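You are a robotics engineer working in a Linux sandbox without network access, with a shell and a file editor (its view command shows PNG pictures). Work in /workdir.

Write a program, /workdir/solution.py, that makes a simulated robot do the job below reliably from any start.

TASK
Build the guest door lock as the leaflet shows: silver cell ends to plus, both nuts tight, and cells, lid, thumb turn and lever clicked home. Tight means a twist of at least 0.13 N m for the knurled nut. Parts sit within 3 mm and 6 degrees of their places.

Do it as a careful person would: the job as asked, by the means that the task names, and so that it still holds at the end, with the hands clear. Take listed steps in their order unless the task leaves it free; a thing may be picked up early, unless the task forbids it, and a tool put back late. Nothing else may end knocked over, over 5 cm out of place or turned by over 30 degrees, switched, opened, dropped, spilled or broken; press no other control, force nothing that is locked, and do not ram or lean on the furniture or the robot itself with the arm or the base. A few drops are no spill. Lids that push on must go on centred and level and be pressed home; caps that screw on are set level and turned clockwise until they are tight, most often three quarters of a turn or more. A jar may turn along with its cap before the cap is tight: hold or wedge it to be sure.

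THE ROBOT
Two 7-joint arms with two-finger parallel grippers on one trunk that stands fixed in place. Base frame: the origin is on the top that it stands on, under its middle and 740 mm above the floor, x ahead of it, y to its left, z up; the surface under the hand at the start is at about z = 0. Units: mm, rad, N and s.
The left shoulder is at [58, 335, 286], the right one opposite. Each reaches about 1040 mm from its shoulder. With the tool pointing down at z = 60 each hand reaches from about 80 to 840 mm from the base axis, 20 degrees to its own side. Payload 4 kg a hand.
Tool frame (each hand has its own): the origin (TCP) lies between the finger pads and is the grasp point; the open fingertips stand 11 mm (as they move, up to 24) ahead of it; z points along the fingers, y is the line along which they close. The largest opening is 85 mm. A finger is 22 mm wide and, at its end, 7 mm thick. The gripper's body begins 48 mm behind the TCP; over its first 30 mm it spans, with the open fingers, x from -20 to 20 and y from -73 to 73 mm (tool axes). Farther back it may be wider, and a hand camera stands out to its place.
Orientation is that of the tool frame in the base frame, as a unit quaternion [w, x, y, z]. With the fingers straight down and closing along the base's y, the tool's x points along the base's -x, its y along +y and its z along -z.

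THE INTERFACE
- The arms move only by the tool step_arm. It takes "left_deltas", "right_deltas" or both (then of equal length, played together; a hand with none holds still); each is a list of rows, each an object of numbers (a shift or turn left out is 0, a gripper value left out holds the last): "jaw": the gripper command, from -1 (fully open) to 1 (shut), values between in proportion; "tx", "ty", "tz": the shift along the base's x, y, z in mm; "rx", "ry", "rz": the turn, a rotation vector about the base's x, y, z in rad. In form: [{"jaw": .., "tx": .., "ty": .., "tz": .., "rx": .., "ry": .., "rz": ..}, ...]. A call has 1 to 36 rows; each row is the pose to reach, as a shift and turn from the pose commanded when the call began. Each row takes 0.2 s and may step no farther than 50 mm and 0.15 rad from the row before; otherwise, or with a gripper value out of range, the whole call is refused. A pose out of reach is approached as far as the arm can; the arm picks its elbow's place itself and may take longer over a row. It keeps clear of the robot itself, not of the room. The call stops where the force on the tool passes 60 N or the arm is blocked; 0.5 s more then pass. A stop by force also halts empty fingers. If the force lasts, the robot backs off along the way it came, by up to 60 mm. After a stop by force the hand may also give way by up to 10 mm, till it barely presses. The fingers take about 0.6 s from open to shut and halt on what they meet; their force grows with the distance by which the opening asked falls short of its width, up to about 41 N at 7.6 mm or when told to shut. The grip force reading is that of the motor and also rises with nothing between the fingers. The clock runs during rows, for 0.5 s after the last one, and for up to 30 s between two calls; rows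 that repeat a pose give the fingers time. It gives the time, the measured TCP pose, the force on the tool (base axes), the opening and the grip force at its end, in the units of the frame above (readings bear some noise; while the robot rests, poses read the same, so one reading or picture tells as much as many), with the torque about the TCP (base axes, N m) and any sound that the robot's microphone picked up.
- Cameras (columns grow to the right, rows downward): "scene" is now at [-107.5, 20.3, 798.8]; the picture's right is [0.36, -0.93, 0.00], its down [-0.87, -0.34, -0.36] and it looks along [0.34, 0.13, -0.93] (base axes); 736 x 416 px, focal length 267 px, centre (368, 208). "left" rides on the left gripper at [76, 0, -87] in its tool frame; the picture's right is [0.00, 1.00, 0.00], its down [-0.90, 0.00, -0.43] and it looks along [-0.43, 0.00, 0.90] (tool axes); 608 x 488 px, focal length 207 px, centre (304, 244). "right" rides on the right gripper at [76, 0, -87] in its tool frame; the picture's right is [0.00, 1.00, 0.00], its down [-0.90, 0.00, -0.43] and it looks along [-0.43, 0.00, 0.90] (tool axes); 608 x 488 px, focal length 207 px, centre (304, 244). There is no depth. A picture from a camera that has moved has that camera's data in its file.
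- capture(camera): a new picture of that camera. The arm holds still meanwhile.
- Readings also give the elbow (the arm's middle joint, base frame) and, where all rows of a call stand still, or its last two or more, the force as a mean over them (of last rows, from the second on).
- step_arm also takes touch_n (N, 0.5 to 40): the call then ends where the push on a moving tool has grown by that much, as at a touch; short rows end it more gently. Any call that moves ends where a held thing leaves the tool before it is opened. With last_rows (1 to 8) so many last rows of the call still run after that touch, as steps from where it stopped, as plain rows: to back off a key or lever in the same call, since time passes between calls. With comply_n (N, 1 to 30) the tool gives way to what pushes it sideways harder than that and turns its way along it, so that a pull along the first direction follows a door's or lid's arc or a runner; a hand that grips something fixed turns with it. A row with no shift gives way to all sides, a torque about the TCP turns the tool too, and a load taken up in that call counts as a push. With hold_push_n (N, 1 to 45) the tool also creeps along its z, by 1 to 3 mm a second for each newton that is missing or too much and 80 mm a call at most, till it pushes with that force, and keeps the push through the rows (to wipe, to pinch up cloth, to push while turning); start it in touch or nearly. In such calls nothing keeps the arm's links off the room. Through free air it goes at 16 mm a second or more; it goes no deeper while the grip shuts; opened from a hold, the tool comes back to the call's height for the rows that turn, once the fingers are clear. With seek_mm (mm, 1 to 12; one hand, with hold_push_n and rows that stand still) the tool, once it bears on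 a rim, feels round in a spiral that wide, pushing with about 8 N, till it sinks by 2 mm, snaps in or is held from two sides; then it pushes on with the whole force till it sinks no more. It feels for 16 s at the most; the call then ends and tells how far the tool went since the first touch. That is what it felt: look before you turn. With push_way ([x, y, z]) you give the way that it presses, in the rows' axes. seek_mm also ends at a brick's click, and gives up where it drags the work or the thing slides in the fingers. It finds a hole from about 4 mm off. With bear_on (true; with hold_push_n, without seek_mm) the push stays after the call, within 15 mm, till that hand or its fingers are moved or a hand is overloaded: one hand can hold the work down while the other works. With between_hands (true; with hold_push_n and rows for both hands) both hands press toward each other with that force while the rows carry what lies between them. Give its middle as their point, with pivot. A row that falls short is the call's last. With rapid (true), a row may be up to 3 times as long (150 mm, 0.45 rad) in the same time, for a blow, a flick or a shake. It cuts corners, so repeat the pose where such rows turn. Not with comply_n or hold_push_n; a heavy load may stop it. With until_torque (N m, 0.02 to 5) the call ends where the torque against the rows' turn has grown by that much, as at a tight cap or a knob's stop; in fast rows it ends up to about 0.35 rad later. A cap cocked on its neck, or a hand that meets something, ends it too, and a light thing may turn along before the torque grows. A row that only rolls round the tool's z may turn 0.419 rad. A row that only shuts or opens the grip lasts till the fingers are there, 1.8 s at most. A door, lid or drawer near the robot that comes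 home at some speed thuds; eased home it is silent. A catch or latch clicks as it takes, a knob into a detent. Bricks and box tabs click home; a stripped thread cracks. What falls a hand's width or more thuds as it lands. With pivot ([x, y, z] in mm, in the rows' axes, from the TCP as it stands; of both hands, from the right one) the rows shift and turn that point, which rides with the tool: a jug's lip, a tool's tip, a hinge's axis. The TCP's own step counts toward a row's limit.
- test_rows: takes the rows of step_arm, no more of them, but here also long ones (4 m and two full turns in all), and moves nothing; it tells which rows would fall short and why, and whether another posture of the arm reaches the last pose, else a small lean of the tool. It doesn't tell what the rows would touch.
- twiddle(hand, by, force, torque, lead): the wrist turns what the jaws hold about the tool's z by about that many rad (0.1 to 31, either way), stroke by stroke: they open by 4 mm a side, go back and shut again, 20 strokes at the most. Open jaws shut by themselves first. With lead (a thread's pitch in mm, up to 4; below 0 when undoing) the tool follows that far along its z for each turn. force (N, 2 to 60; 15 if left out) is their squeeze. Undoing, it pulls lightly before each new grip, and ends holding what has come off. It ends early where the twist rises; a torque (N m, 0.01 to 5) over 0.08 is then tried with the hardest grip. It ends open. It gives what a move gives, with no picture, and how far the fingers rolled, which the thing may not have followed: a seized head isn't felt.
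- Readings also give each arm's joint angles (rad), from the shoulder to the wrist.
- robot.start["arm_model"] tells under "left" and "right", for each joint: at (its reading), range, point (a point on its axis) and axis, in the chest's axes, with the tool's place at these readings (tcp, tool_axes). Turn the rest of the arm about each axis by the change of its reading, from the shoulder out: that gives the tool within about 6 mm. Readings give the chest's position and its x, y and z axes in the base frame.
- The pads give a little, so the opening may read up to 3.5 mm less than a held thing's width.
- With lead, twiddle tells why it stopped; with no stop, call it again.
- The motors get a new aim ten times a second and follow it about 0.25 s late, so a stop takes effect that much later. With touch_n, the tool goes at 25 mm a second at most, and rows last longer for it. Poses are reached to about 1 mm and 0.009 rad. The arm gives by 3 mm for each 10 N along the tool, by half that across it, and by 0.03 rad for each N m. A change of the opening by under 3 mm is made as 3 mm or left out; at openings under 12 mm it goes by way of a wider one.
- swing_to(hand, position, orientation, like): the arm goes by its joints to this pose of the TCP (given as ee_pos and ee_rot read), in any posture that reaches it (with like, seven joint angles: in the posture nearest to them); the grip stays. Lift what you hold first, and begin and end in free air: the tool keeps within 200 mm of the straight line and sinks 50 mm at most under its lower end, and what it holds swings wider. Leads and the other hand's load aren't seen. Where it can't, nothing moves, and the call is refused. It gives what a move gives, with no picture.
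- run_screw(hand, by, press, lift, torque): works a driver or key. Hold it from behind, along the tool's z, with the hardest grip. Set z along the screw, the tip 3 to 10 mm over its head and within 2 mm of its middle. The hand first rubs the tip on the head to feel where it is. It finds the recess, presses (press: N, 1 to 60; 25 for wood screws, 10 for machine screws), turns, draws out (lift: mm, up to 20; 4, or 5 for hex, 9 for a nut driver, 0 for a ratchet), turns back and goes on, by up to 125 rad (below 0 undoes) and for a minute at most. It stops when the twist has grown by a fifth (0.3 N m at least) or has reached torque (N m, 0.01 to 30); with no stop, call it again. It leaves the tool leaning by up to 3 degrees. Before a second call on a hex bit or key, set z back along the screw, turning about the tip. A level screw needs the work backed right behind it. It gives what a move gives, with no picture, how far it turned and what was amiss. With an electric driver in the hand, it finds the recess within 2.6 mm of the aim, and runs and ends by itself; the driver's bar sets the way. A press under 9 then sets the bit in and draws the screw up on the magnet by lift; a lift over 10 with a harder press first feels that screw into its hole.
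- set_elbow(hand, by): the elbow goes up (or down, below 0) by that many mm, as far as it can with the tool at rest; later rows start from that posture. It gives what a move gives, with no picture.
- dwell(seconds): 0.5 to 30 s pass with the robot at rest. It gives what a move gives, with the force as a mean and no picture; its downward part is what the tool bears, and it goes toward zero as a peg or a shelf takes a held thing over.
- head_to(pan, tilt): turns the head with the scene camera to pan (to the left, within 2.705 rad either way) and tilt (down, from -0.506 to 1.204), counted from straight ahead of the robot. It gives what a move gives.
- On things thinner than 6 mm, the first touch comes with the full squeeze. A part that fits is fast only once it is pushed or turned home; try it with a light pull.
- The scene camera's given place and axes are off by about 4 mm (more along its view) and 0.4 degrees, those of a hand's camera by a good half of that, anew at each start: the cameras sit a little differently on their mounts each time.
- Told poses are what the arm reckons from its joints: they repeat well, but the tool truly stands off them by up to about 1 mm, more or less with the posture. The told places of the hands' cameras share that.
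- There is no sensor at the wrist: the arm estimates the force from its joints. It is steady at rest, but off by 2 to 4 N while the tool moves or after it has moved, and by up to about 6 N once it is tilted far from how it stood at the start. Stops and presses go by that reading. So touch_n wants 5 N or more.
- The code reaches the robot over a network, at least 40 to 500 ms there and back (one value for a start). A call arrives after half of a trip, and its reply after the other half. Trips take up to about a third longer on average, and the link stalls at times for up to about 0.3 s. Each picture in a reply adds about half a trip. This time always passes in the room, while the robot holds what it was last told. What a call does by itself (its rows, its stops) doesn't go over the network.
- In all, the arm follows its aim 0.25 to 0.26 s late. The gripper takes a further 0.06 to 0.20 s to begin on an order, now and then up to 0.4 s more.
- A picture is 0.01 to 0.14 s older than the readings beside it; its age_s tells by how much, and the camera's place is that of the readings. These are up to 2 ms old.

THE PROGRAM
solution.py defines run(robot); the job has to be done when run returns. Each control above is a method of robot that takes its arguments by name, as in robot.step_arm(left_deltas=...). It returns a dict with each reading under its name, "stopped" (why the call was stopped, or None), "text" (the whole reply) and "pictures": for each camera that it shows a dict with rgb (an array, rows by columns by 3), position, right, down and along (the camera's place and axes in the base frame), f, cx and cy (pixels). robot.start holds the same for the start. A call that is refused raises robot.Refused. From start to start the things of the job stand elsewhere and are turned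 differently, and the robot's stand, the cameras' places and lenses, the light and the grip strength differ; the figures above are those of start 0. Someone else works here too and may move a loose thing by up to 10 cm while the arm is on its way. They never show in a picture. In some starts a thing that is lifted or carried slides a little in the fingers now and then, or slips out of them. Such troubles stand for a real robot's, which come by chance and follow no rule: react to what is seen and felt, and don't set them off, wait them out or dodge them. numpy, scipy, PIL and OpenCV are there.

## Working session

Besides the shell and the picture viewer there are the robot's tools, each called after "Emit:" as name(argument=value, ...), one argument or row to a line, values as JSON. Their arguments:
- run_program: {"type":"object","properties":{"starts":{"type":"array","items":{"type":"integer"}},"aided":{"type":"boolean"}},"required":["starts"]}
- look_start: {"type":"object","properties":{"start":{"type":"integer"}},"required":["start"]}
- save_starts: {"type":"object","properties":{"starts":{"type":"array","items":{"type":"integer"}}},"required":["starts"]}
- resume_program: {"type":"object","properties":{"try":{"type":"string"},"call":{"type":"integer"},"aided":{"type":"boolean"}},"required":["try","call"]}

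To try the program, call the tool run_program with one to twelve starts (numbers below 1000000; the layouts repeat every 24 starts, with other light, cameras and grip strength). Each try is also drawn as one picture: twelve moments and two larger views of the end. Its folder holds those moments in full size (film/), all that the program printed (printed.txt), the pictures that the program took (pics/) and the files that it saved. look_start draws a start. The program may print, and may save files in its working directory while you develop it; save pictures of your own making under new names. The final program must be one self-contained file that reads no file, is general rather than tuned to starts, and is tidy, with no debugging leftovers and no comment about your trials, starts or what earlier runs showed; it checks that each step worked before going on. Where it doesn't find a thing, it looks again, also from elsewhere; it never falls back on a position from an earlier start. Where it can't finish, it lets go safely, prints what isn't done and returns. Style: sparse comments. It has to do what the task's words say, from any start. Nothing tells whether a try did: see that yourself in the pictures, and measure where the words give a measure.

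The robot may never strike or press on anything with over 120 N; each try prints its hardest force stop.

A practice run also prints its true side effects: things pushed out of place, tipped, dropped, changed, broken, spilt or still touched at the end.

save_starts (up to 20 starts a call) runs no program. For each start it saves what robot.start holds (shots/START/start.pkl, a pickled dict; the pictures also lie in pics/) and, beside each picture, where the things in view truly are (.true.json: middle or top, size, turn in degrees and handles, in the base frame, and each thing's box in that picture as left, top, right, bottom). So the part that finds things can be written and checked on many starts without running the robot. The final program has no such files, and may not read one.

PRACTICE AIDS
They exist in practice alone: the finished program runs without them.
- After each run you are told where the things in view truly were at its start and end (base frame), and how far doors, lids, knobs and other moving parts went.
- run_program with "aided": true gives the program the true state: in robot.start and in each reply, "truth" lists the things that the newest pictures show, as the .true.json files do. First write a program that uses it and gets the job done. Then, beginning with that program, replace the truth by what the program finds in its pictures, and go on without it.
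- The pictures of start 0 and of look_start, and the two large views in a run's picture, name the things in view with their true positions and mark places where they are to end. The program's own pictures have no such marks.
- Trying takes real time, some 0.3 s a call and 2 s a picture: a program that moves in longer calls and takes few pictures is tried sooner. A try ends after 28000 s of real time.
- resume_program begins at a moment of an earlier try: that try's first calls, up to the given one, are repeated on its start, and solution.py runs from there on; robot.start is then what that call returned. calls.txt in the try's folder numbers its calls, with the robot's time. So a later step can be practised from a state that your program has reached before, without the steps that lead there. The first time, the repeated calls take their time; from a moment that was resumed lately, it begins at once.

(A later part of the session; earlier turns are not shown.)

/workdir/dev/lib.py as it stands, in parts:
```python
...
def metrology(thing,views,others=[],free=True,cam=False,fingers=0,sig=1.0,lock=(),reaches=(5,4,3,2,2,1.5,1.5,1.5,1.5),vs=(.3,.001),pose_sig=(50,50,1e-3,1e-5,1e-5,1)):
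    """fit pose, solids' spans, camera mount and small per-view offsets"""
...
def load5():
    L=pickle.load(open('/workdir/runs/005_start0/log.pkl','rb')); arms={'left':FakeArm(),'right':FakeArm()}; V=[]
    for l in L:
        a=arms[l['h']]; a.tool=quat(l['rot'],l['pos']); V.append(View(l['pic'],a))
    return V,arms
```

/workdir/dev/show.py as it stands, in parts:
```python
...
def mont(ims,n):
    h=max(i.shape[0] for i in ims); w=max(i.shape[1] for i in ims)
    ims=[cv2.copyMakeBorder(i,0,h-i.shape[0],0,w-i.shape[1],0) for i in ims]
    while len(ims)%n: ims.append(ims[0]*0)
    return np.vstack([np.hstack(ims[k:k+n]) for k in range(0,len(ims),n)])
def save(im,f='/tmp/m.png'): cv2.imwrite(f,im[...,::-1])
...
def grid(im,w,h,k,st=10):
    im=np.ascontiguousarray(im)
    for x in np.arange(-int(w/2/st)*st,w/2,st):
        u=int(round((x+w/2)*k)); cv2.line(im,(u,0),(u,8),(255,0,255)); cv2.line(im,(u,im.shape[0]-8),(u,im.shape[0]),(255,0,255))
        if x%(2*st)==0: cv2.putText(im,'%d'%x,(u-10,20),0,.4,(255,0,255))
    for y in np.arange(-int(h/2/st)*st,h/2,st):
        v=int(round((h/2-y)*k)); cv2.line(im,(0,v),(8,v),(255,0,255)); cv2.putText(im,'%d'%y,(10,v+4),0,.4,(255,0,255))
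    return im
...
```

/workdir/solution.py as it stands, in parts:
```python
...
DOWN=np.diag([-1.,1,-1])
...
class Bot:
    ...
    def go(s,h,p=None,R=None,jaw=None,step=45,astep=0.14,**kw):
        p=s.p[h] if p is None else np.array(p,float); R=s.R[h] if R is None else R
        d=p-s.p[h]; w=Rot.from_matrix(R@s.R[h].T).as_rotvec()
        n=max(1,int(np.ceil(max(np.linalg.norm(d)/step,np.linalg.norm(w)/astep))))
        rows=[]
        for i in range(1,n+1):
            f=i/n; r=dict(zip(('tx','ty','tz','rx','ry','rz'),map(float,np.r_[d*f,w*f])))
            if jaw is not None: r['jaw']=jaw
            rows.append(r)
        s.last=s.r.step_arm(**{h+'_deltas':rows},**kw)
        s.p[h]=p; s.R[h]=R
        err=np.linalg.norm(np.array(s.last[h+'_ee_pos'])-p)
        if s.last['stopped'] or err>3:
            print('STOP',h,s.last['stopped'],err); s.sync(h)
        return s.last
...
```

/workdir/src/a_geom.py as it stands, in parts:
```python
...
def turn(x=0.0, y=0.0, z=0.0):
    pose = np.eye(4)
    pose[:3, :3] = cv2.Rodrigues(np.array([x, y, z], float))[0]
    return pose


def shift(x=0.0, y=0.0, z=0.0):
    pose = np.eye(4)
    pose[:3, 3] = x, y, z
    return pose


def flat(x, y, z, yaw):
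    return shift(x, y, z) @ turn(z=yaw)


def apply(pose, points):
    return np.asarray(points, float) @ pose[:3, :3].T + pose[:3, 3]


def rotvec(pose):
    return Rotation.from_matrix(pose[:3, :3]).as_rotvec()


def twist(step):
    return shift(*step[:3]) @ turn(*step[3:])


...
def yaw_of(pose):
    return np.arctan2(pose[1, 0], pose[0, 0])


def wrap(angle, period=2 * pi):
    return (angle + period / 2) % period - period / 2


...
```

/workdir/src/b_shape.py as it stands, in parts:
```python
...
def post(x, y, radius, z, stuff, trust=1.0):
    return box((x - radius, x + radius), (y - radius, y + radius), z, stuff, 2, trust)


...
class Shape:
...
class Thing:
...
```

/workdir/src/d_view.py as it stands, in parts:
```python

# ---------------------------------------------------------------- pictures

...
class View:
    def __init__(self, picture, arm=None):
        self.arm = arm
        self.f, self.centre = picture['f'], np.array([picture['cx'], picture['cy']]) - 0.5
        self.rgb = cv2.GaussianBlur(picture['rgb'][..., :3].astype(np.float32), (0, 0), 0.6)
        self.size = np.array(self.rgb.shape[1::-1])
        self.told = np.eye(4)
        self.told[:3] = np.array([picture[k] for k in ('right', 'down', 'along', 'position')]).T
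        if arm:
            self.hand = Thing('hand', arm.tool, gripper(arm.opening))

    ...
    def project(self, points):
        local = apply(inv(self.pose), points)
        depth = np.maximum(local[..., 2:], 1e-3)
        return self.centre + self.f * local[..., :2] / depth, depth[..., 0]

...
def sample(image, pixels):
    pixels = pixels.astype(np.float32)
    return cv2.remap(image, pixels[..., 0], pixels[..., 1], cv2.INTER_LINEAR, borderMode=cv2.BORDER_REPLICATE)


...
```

View /tmp/m.png

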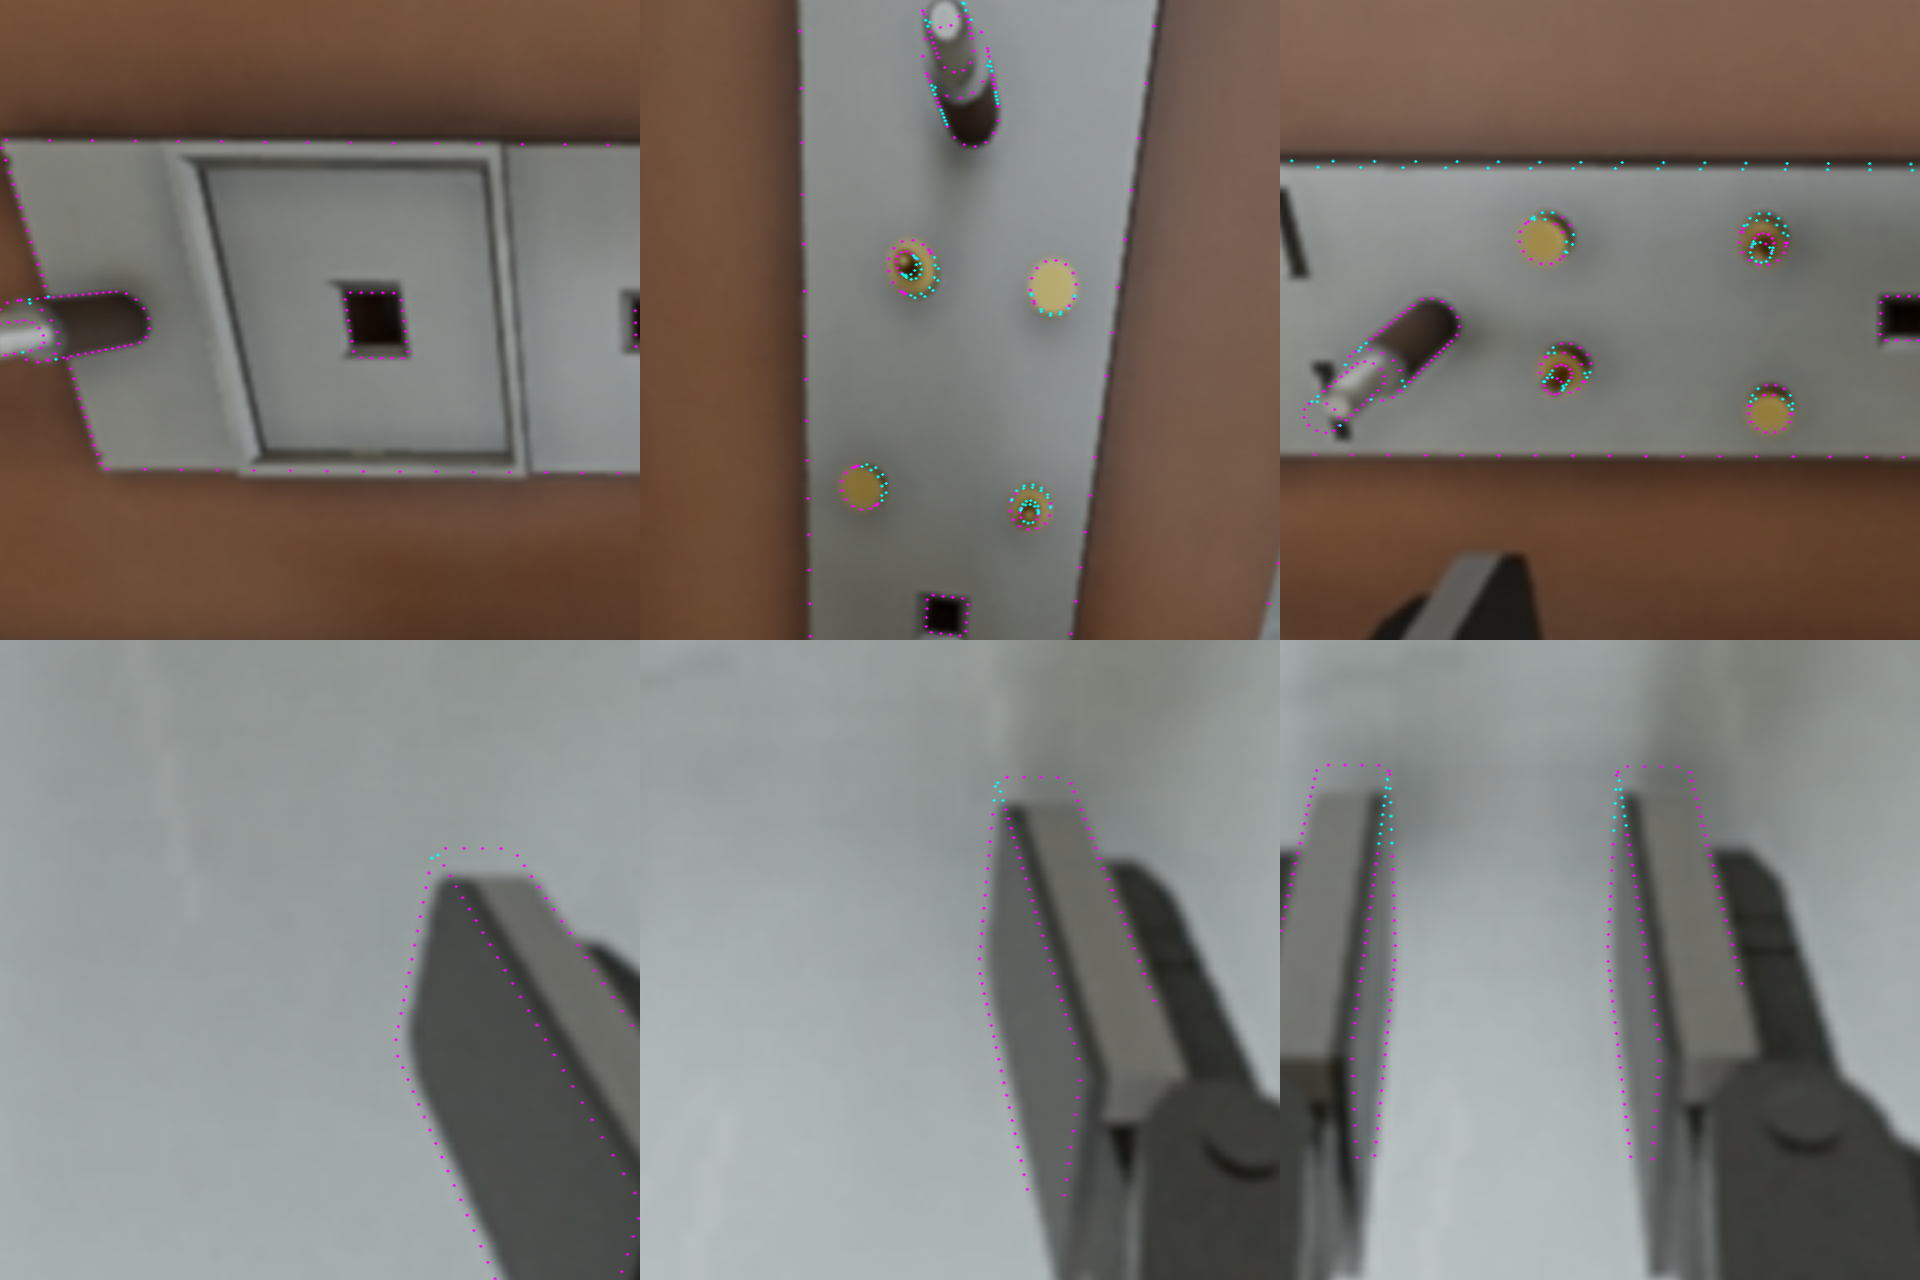

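```bash
cd /workdir/dev; cat >> lib.py <<'EOF'
from show import grid
def orth(v,T,z,w,h,k,gamma=1):
    X,Y=np.meshgrid((np.arange(int(w*k))+.5)/k-w/2,h/2-(np.arange(int(h*k))+.5)/k)
    uv=v.project(apply(T,np.stack([X,Y,X*0+z],-1)))[0].astype('f4')
    return grid((255*(cv2.remap(v.rgb,uv[...,0],uv[...,1],cv2.INTER_CUBIC).clip(0,255)/255)**gamma).astype('u1'),w,h,k,5 if w<90 else 10)
def deg(x,y,a,z=0): return flat(x,y,z,radians(a))
def stack(rows):
    rows=[np.hstack([cv2.copyMakeBorder(i,0,max(j.shape[0] for j in r)-i.shape[0],0,4,0) for i in r]) for r in rows]
    w=max(r.shape[1] for r in rows); return np.vstack([cv2.copyMakeBorder(r,0,4,0,w-r.shape[1],0) for r in rows])
EOF
python3 - <<'EOF'
from lib import *
V,arms=load5()
arms['right'].mount=MOUNT@twist([-1.08,-2.1,-.14,0,.0003,-.0051])@inv(MOUNT)@shift(0,0,1.5)@MOUNT
cas=Thing('cassette',deg(413,304,92),Shape([box(20,20,(0,14),'grey'),post(0,0,13,on(14),'brass')]+[post(a,b,2,on(14),'steel') for a in(-15,15) for b in (-15,15)]))
metrology(cas,V[35:39],cam=True,free=False,reaches=(8,6,4,3,2,2),vs=(.1,.0003))
metrology(cas,V[35:39],cam=True,reaches=(2,2,2,2,2),lock=[(0,2),(0,5)],vs=(.1,.0003))
save(stack([[orth(V[18],deg(484,9,59),26,200,70,5),orth(V[29],deg(308,-367,-104),26,140,70,5,.7)],
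 [orth(V[43],deg(216,415,88),14,130,60,6,.6),orth(V[49],deg(279,596,92),7,60,30,10),orth(V[20],deg(370,-205,7),22,44,36,10)],
 [orth(V[33],deg(115,-152,-108+90),13,150,70,5),orth(V[23],deg(495,-200,180+90),6,150,60,5),orth(V[36],cas.pose,14,50,50,8)],
 [orth(V[53],deg(340,485,0),9,150,60,5),orth(V[40],deg(474,355,-93),26,170,60,5)]]))
EOF
```

```text
cassette pose [413.3  304.91  -0.  ] [-0.    0.   92.51] rms [0.23 0.19 0.19 0.23]
mount [-1.39 -0.12 -2.41 -4.36  0.55  0.43]
cassette pose [413.31 304.93  -0.  ] [-0.    0.   92.43] rms [0.19 0.15 0.18 0.2 ]
mount [-1.3  -1.   -1.71 -8.23  0.11  0.27]
  grey   c [-0.04  0.01] half [19.83 19.82] z [ 0. 14.]
  brass  c [-0.    0.02] half [13.02 13.02] z [14.   14.05]
  steel  c [-15. -15.] half [1.82 1.82] z [14.   14.05]
  steel  c [-14.94  14.92] half [1.89 1.89] z [14.   14.05]
  steel  c [ 15.02 -14.92] half [1.85 1.85] z [14.   14.05]
  steel  c [14.97 14.99] half [1.81 1.81] z [14.   14.05]
```

View /tmp/m.png

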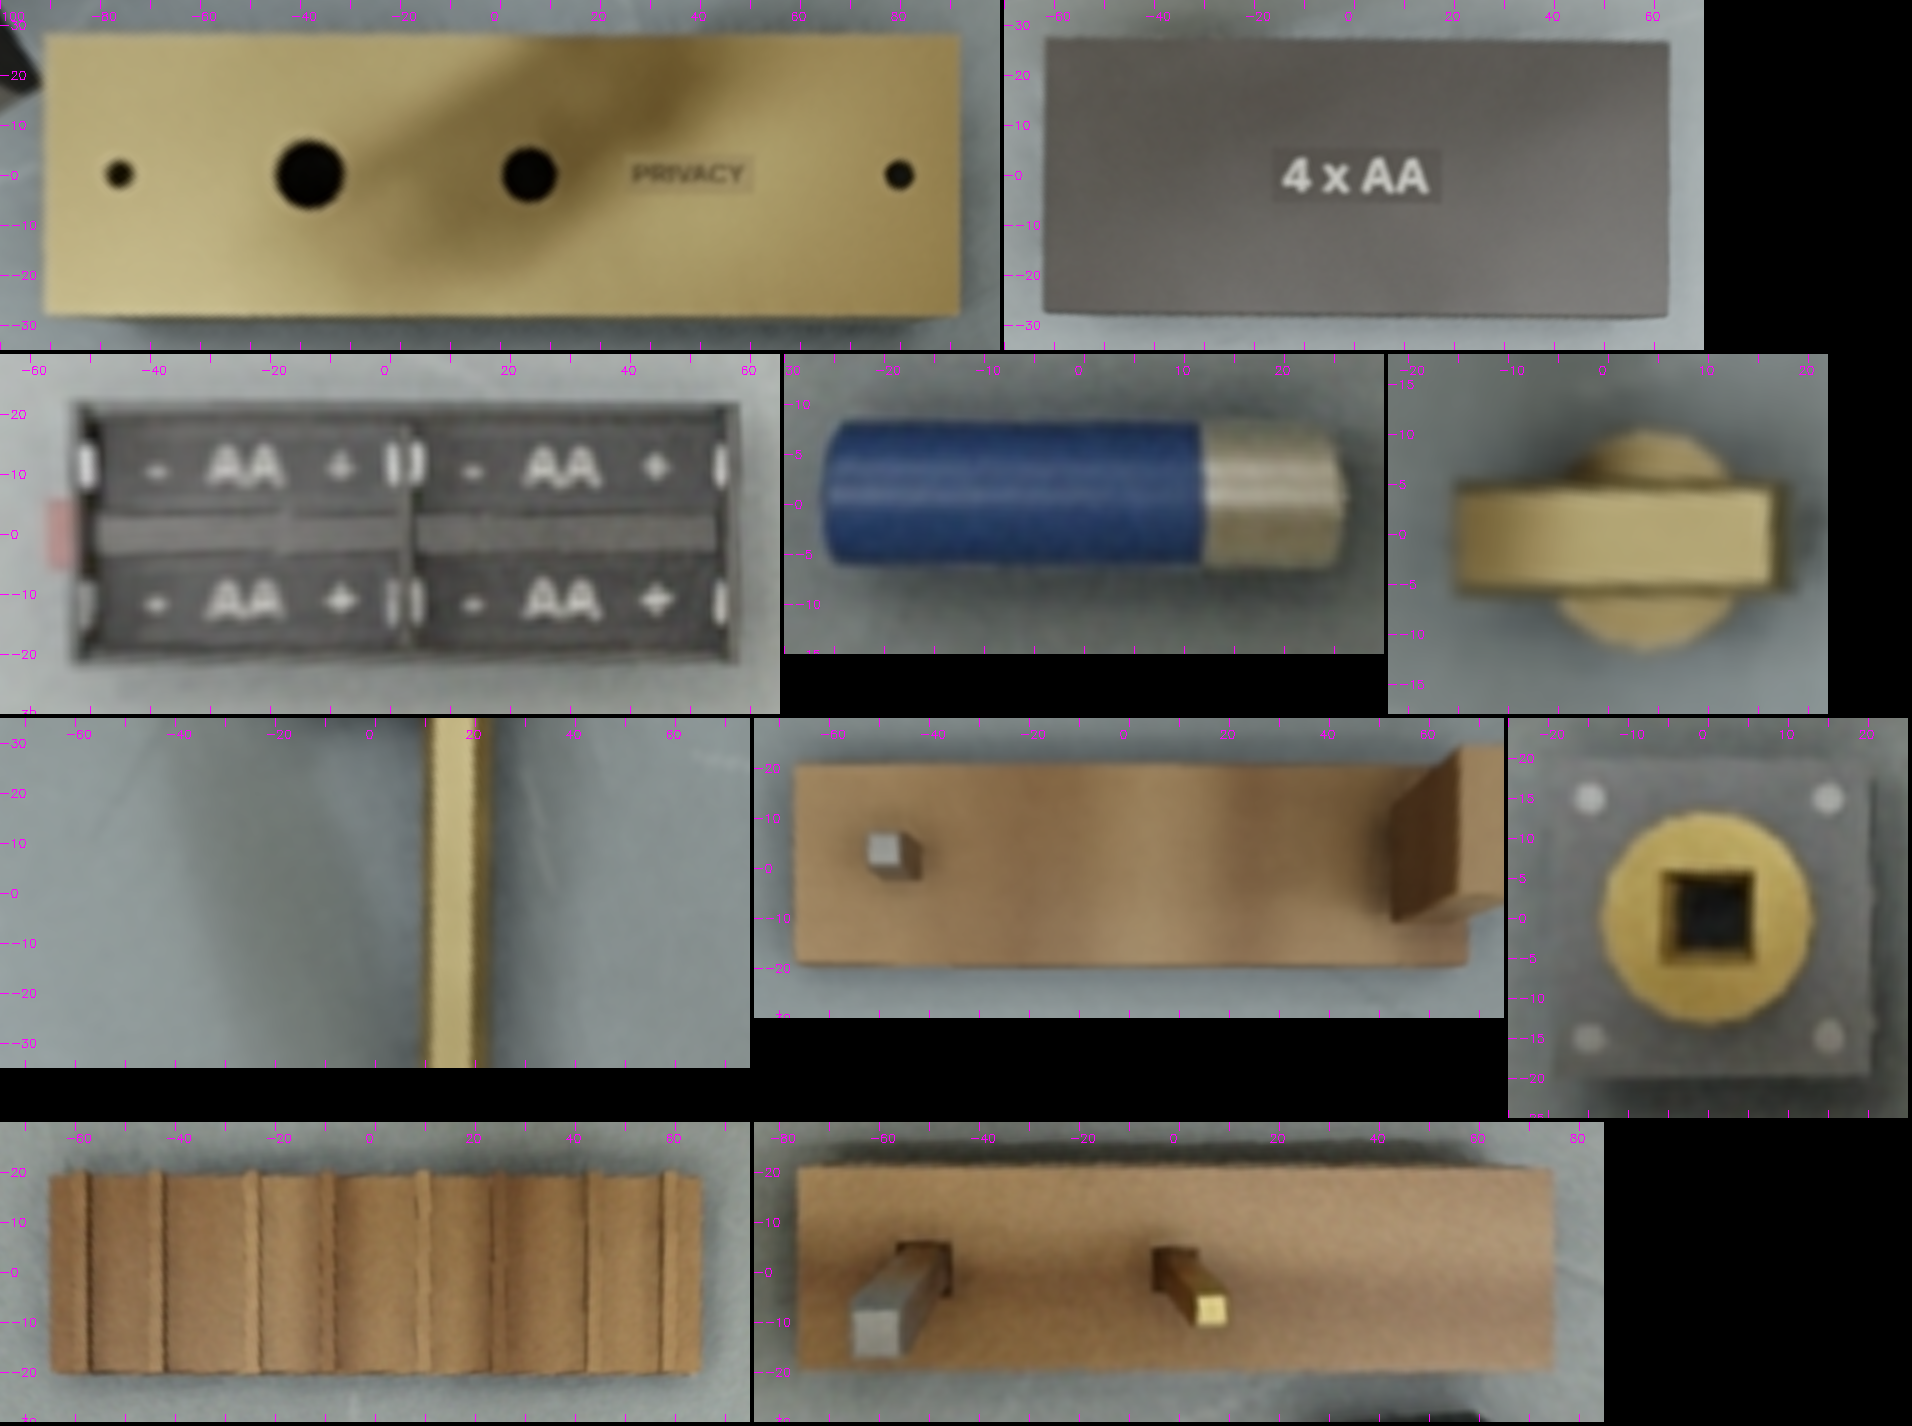

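```bash
cd /workdir/dev; python3 - <<'EOF'
from lib import *
ims=[]
for s in range(12):
    S=pickle.load(open(f'../shots/{s}/start.pkl','rb')); print(s,S['left_ee_pos'],S['right_ee_pos'],S['head pan, tilt'],S['pictures']['scene']['position'])
    if s in (0,2,8,4):
        v=View(S['pictures']['scene']); k=.5; w,h=2200,1200
        X,Y=np.meshgrid((np.arange(int(w*k))+.5)/k-w/2,h/2-(np.arange(int(h*k))+.5)/k)
        im=sample(v.rgb,v.project(apply(deg(400,0,-90),np.stack([X,Y,X*0],-1)))[0]).astype('u1')
        for y in range(-1000,1001,200): cv2.line(im,(int((w/2-y)*k),0),(int((w/2-y)*k),600),(255,0,255)); cv2.putText(im,str(y),(int((w/2-y)*k),12),0,.45,(255,255,0))
        for x in range(0,1001,200): cv2.line(im,(0,int((1000-x)*k)),(1100,int((1000-x)*k)),(255,0,255)); cv2.putText(im,str(x),(0,int((1000-x)*k)),0,.45,(255,255,0))
        ims.append(im)
save(mont(ims,2))
EOF
```

```text
0 [348.1, 522.1, 372.7] [375.2, 31.6, 258.0] [0.368, 1.201] [-107.5   20.3  798.8]
1 [480.1, 425.8, 284.6] [373.2, -42.8, 347.2] [-0.091, 1.086] [-95.6  -5.8 805.7]
2 [459.3, 23.0, 363.3] [371.1, -447.3, 338.3] [-0.55, 1.072] [-104.   -34.2  806.7]
3 [463.1, 389.6, 307.2] [375.0, -28.6, 339.1] [-0.239, 1.009] [-92.2 -16.5 810.9]
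4 [498.8, 418.7, 323.1] [375.9, -14.6, 282.6] [0.045, 1.065] [-94.    2.9 807.1]
5 [435.0, 149.2, 286.7] [430.3, -162.0, 290.0] [-0.099, 1.126] [-98.5  -6.1 803.2]
6 [458.6, 38.5, 382.9] [425.7, -338.2, 325.1] [-0.497, 1.108] [-104.5  -30.1  804.4]
7 [506.3, 370.0, 319.6] [374.8, -34.7, 348.7] [-0.25, 1.093] [-97.8 -15.9 805.3]
8 [455.4, -64.6, 387.5] [365.3, -509.7, 330.7] [-0.679, 1.077] [-109.2  -41.   806.4]
9 [395.3, 235.4, 300.0] [373.9, -41.5, 292.3] [-0.19, 1.126] [-99.3 -11.7 803.2]
10 [540.2, -60.3, 282.1] [384.3, -495.2, 309.6] [-0.339, 0.993] [-93.3 -23.5 812. ]
11 [542.3, -33.3, 290.6] [397.7, -466.9, 349.2] [-0.368, 1.115] [-101.7  -22.5  803.8]
```

View /tmp/m.png

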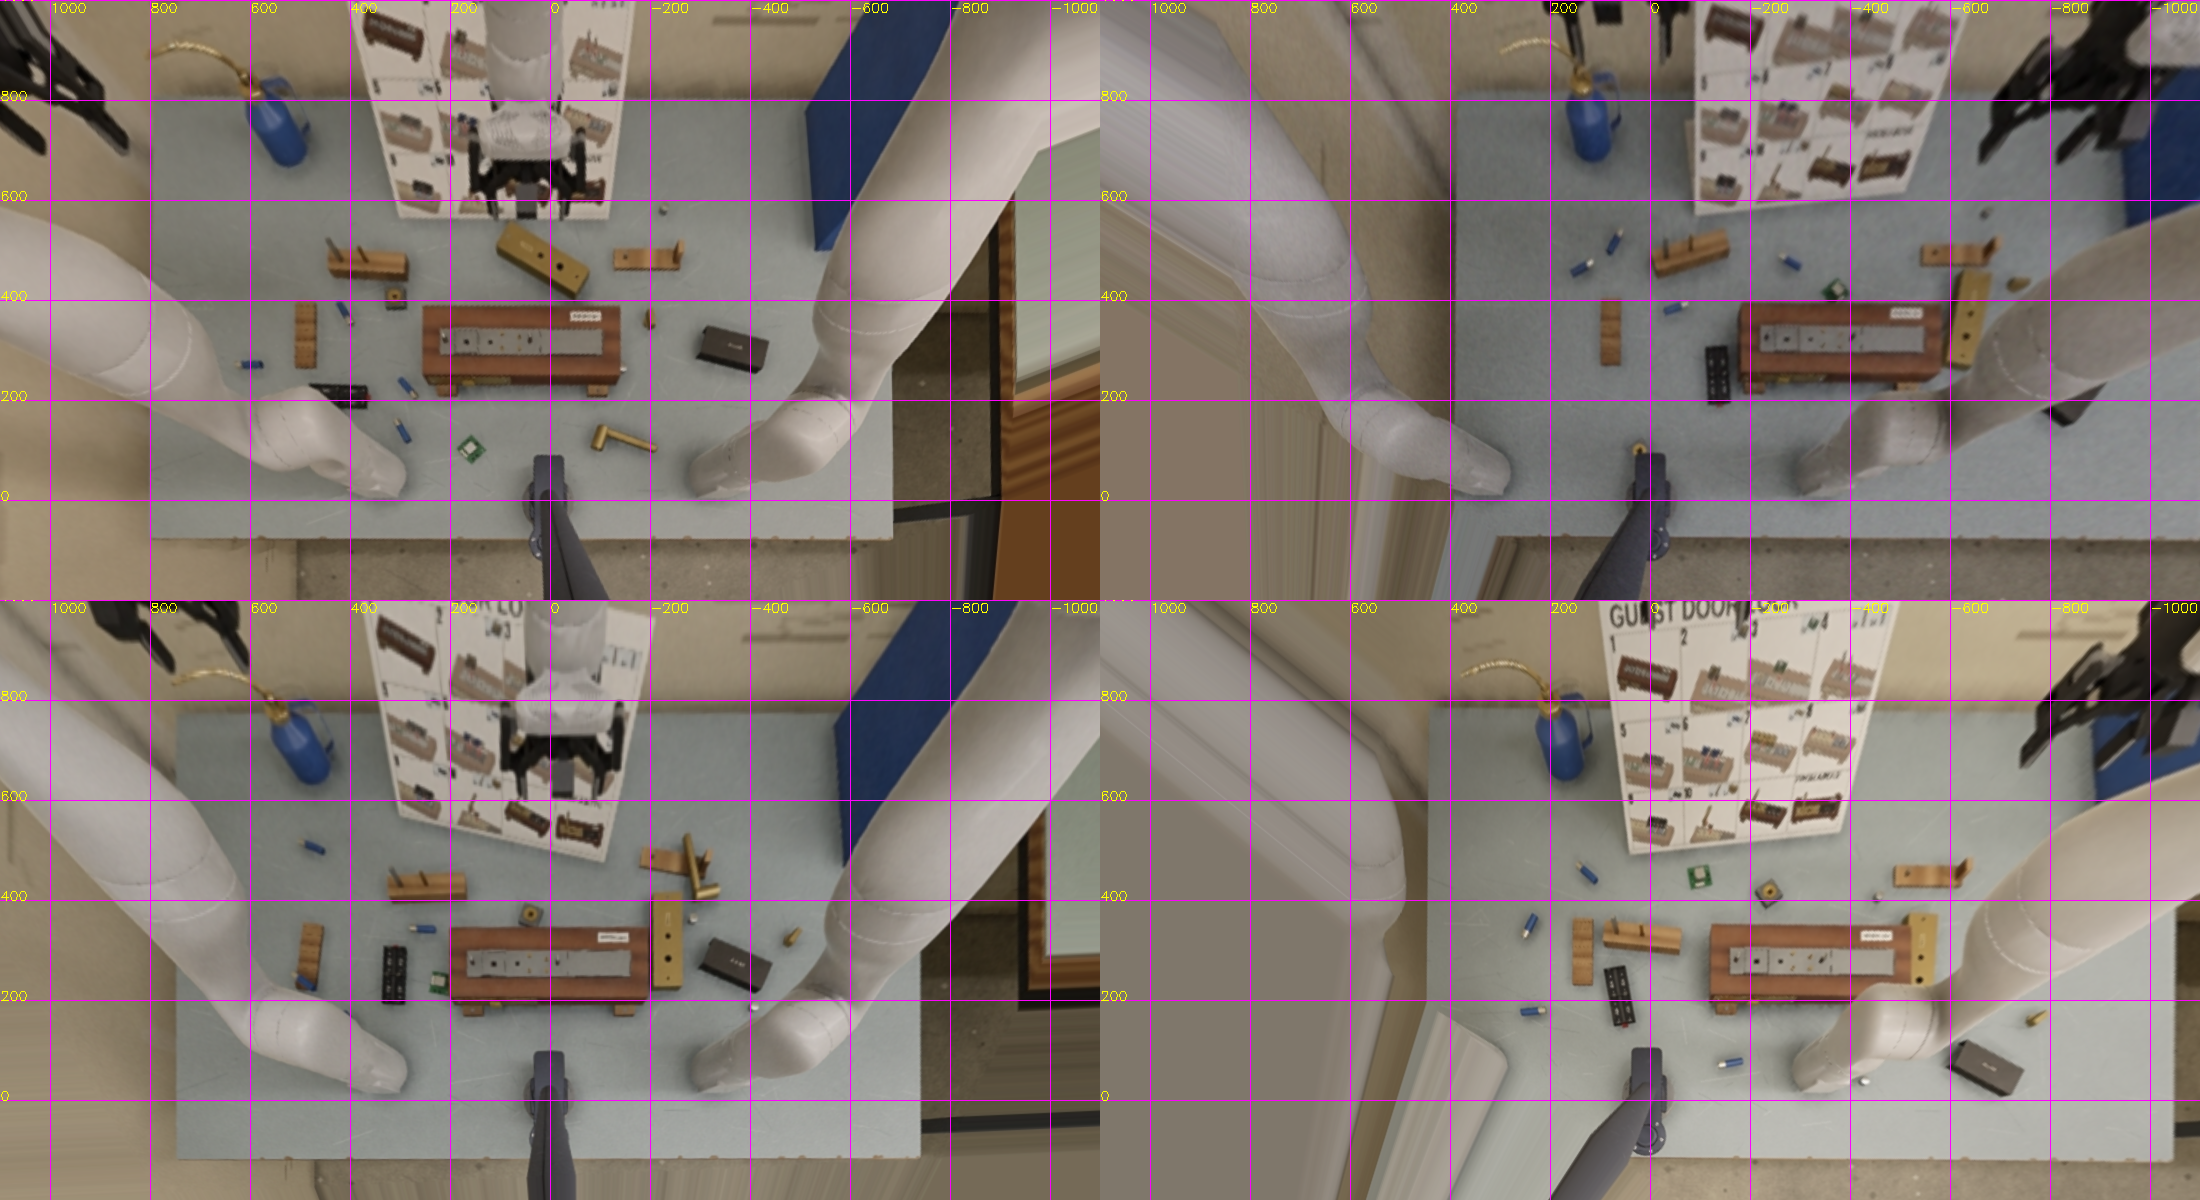

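```bash
cd /workdir; cat > src/g_arm.py <<'EOF'

# ---------------------------------------------------------------- arms

UPPER_ARM, FOREARM, WRIST_TO_TCP = 421.0, 314.5, 309.5
TRAVEL_Z = 210.0


class Trouble(Exception):
    """A step did not work out."""


def unit(v):
    return v / (norm(v) + 1e-12)


def jaw_for(opening):
    return float(np.clip(1 - opening / 42.5, -1, 1))


def between(a, b, part):
    step = np.r_[b[:3, 3] - a[:3, 3], rotvec(b @ inv(a))] * part
    pose = turn(*step[3:]) @ a
    pose[:3, 3] = a[:3, 3] + step[:3]
    return pose


def raised(pose, dz):
    return shift(z=dz) @ pose


class Arm:
    def __init__(self, bench, side):
        self.bench, self.side = bench, side
        self.sign = 1 if side == 'left' else -1
        model = bench.robot.start['arm_model'][side]
        self.shoulder = np.array(bench.reading['chest position']) + [*model['point'][0][:2], model['point'][1][2]]
        self.limits = np.array(model['range'])
        self.signs = np.array([-self.sign, 1, self.sign, 1, self.sign, 1, self.sign])
        self.flange = np.eye(4)
        self.flange[:3, :3] = self.chain(self.joints)[1][:3, :3].T @ self.tool[:3, :3]
        self.mount = MOUNT.copy()

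    def read(self, name):
        return np.array(self.bench.reading[f'{self.side}_{name}'], float)

    @property
    def tool(self):
        pose = shift(*self.read('ee_pos'))
        pose[:3, :3] = Rotation.from_quat(np.roll(self.read('ee_rot'), -1)).as_matrix()
        return pose

    @property
    def joints(self):
        return self.read('joint angles')

    @property
    def opening(self):
        return float(self.read('opening'))

    def chain(self, joints):
        """Shoulder, elbow, wrist and TCP at these joint angles, and the tool's pose."""
        q = joints * self.signs
        pose, points = shift(*self.shoulder), [self.shoulder]
        for k, length in enumerate((UPPER_ARM, FOREARM, WRIST_TO_TCP)):
            pose = pose @ turn(z=q[2 * k]) @ turn(y=q[2 * k + 1]) @ shift(z=length)
            points.append(pose[:3, 3])
        return np.array(points), pose @ turn(z=q[6]) @ self.flange

    def span(self, tool):
        return norm(tool[:3, 3] - WRIST_TO_TCP * tool[:3, 2] - self.shoulder)

    def reaches(self, tool, margin=0.0):
        return 246 + margin < self.span(tool) < 728 - margin

    def solve(self, tool, swivel):
        """Joint angles for a pose, with the elbow swung by that angle from its highest place."""
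        wrist = tool[:3, 3] - WRIST_TO_TCP * tool[:3, 2] - self.shoulder
        span, way = np.clip(norm(wrist), 200, 734), unit(wrist)
        along = (UPPER_ARM ** 2 - FOREARM ** 2 + span ** 2) / (2 * span)
        side = unit(np.cross(UP, way))
        out = np.cos(swivel) * np.cross(way, side) + np.sin(swivel) * side
        elbow = along * way + np.sqrt(UPPER_ARM ** 2 - along ** 2) * out
        frame, q = np.eye(4), []
        for k, link in enumerate((elbow, wrist - elbow, tool[:3, 2])):
            x, y, z = unit(link) @ frame[:3, :3]
            roll, bend = np.arctan2(y, x), np.arccos(np.clip(z, -1, 1))
            if k == 0 and abs(bend) < 0.02:
                roll = np.arctan2(way[1], way[0])
            if k != 1 and np.cos(roll - (np.arctan2(way[1], way[0]) if k == 0 else 0)) < -0.3:
                roll, bend = wrap(roll + pi), -bend
            frame = frame @ turn(z=roll) @ turn(y=bend)
            q += [roll, bend]
        return np.r_[q, yaw_of(inv(frame) @ tool @ inv(self.flange))] * self.signs

    def call(self, name, **args):
        reply = getattr(self.bench.robot, name)(**args)
        self.bench.reading = reply
        return reply

    def rows(self, poses, opening=None, rest=0, **options):
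        """Runs through the poses, one to a row. Returns why it stopped, if it did."""
        poses, start = list(poses) + [poses[-1]] * rest, self.tool
        while poses:
            batch, poses, rows = poses[:36], poses[36:], []
            for pose in batch:
                step = np.r_[pose[:3, 3] - start[:3, 3], rotvec(pose @ inv(start))]
                rows.append(dict(zip(('tx', 'ty', 'tz', 'rx', 'ry', 'rz'), map(float, step))))
                if opening is not None:
                    rows[-1]['jaw'] = jaw_for(opening)
            stopped = self.call('step_arm', **{self.side + '_deltas': rows}, **options)['stopped']
            if stopped:
                return stopped
            start = batch[-1]
        return None

    def line(self, *goals, step=40.0):
        poses, start = [], self.tool
        for goal in goals:
            length = max(norm(goal[:3, 3] - start[:3, 3]) / step, norm(rotvec(goal @ inv(start))) / 0.13)
            count = max(1, int(np.ceil(length)))
            poses += [between(start, goal, (k + 1) / count) for k in range(count)]
            start = goal
        return poses

    def move(self, *goals, step=40.0, rest=1, opening=None, **options):
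        return self.rows(self.line(*goals, step=step), opening, rest, **options)

    def swing(self, tool, joints):
        quaternion = np.roll(Rotation.from_matrix(tool[:3, :3]).as_quat(), 1)
        return self.call('swing_to', hand=self.side, position=tool[:3, 3].tolist(),
                         orientation=quaternion.tolist(), like=joints.tolist())['stopped']

    def look(self):
        picture = self.bench.robot.capture(camera=self.side)['pictures'][self.side]
        return View(picture, self)
EOF
cat > dev/hook.py <<'EOF'


import pickle as _pk, time as _tm, traceback as _tb
class _Spy:
    def __init__(s, robot):
        s._r=robot; s.start=robot.start; s.Refused=robot.Refused; s.log=[]; s.last=robot.start; s.n=0; s.truth=robot.start.get('truth'); s.f=open('trace.txt','w'); s.t0=_tm.time()
    def __getattr__(s,name):
        def f(**k):
            try: r=getattr(s._r,name)(**k)
            except s.Refused as e:
                s.f.write(f'   REFUSED {name} {e}\n'); raise
            s.n+=1
            if r.get('truth') is not None: s.truth=r['truth']
            if name=='capture':
                c=k['camera']; s.log.append(dict(n=s.n,h=c,pic=r['pictures'][c],last={a:b for a,b in s.last.items() if a not in('pictures','text','arm_model')},truth=r.get('truth'),tag=globals().get('TAG')))
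                s.f.write(f'{s.n} capture {c} #{len(s.log)-1}\n')
            elif name=='test_rows': s.f.write(f"{s.n} test {r['text'][:150]}\n")
            else:
                s.last=r; h=k.get('hand') or ('left' if 'left_deltas' in k else 'right')
                known=('time','left_','right_','chest','head pan','left joints','right joints')
                extra=' | '.join(l for l in r['text'].split('\n') if not l.startswith(known))
                o={a:b for a,b in k.items() if not a.endswith('deltas') and a not in('hand','like','orientation','position')}
                s.f.write(f"{s.n} t{r['time']} {name[:5]} {h[0]} {o or ''} p{r[h+'_ee_pos']} F{r[h+'_contact_force']} w{r[h+'_opening']} g{r[h+'_finger_force']} ey{r[h+'_elbow'][1]} {extra[:260]}\n")
            s.f.flush()
            return r
        return f
_print=print
def print(*a):
    _print(*a); SPY.f.write('## '+' '.join(map(str,a))+'\n')
_run=run
def run(robot):
    global SPY
    SPY=_Spy(robot); np.set_printoptions(precision=2,suppress=True,linewidth=170)
    try: globals().get('trial',_run)(SPY)
    finally:
        _pk.dump(dict(log=SPY.log,start=robot.start,extra=globals().get('EXTRA')),open('log.pkl','wb'))
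        _print('real %.0f s, cpu %.0f s'%(_tm.time()-SPY.t0,_tm.process_time()))
EOF
cat > dev/build.sh <<'EOF'
#!/bin/bash
# build.sh [trial.py] -> dev build ; build.sh final -> clean build
cd /workdir
if [ "$1" = final ]; then cat src/*.py > solution.py; else cat src/*.py $1 dev/hook.py > solution.py; fi
python3 -m py_compile solution.py && wc -l solution.py
EOF
chmod +x dev/build.sh
cat > dev/t_survey.py <<'EOF'

class B: pass
def run(robot):
    global TAG
    b=B(); b.robot=robot; b.reading=robot.start
    arms={s:Arm(b,s) for s in('left','right')}
    v=View(robot.start['pictures']['scene'])
    X,Y=np.meshgrid(np.arange(150,450,3.),np.arange(-650,350,3.),indexing='ij')
    im=sample(v.rgb,v.project(np.stack([X,Y,X*0+62],-1))[0]); w=np.median(im.reshape(-1,3),0); l=np.log((im+8)/(w+8))
    m=((l[...,0]-l[...,1]>.35)&(l[...,1]-l[...,2]<.4)).astype('f4')
    k=cv2.blur(m,(123,43)); i=np.unravel_index(k.argmax(),k.shape); dx,dy=X[i],Y[i]; print('door',dx,dy,k.max())
    wall=dy+750
    def goto(a,x,y,z,yaw):
        T=flat(x,y,z,yaw)@DOWN
        best=None
        for sw in sorted(np.arange(-1.2,1.21,.1),key=abs):
            q=a.solve(T,sw); P,_=a.chain(q)
            if abs(q[6])<2.8 and P[1,1]<wall-85: best=q; break
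        if best is None or not a.reaches(T,5): print('no posture',x,y,z,yaw); return False
        q0=a.joints; zs=[a.chain(q0+(q-q0)*f)[1][2,3] for f in np.linspace(0,1,9)]
        try: a.swing(T,best)
        except robot.Refused as e: print('refused',x,y,z,e); return False
        print(a.side,'sw%.1f'%sw,'dq',a.joints-best,'err',a.tool[:3,3]-T[:3,3],'minz %.0f'%min(zs))
        a.move(T,rest=2); return True
    L,R=arms['left'],arms['right']
    def park(a): goto(a,320,min(480,wall-130) if a is L else min(-520,dy-300),330,-pi)
    park(L)
    for a in (R,L):
        if a is R: poses=[(400,dy-150,-pi),(330,dy-430,-pi),(230,min(-540,dy-430),-pi/2*3-.8),(230,-130,-.3)]
        else: poses=[(400,dy+150,-pi),(400,dy+450,-pi),(230,130,-pi/2*3-.8)]+([(230,540,-.3)] if wall>680 else [])
        TAG='survey'
        for x,y,yaw in poses:
            if goto(a,x,y,210,yaw): a.look()
        TAG='door'
        for ox,oy,z,yaw in ((60,100,140,0),(0,-60,140,-pi/2),(-40,-110,140,-pi),(0,60,140,pi/2)):
            if goto(a,dx+ox,dy+oy,210,yaw):
                a.move(flat(dx+ox,dy+oy,z,yaw)@DOWN,rest=3); a.look(); a.move(flat(dx+ox,dy+oy,210,yaw)@DOWN)
        park(a)
    if abs(dy+330)<40 and any(t['name']=='cell holder' and abs(t['centre'][0]-347)<3 for t in robot.start['truth']):
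        for TAG,x,y,z,y0,a in (('holder',347,-31,50,24,R),('board',488,-329,50,44,R),('nut',422,-498,50,0,R)):
            for k in range(4):
                yaw=radians(y0)+k*pi/2; c=np.array([x,y])+(20 if k%2 else 55)*np.array([np.cos(yaw),np.sin(yaw)])
                if goto(a,*c,150,yaw):
                    a.move(flat(*c,z,yaw)@DOWN,rest=3); a.look(); a.move(flat(*c,150,yaw)@DOWN)
EOF
dev/build.sh dev/t_survey.py
```

```text
539 solution.py
```

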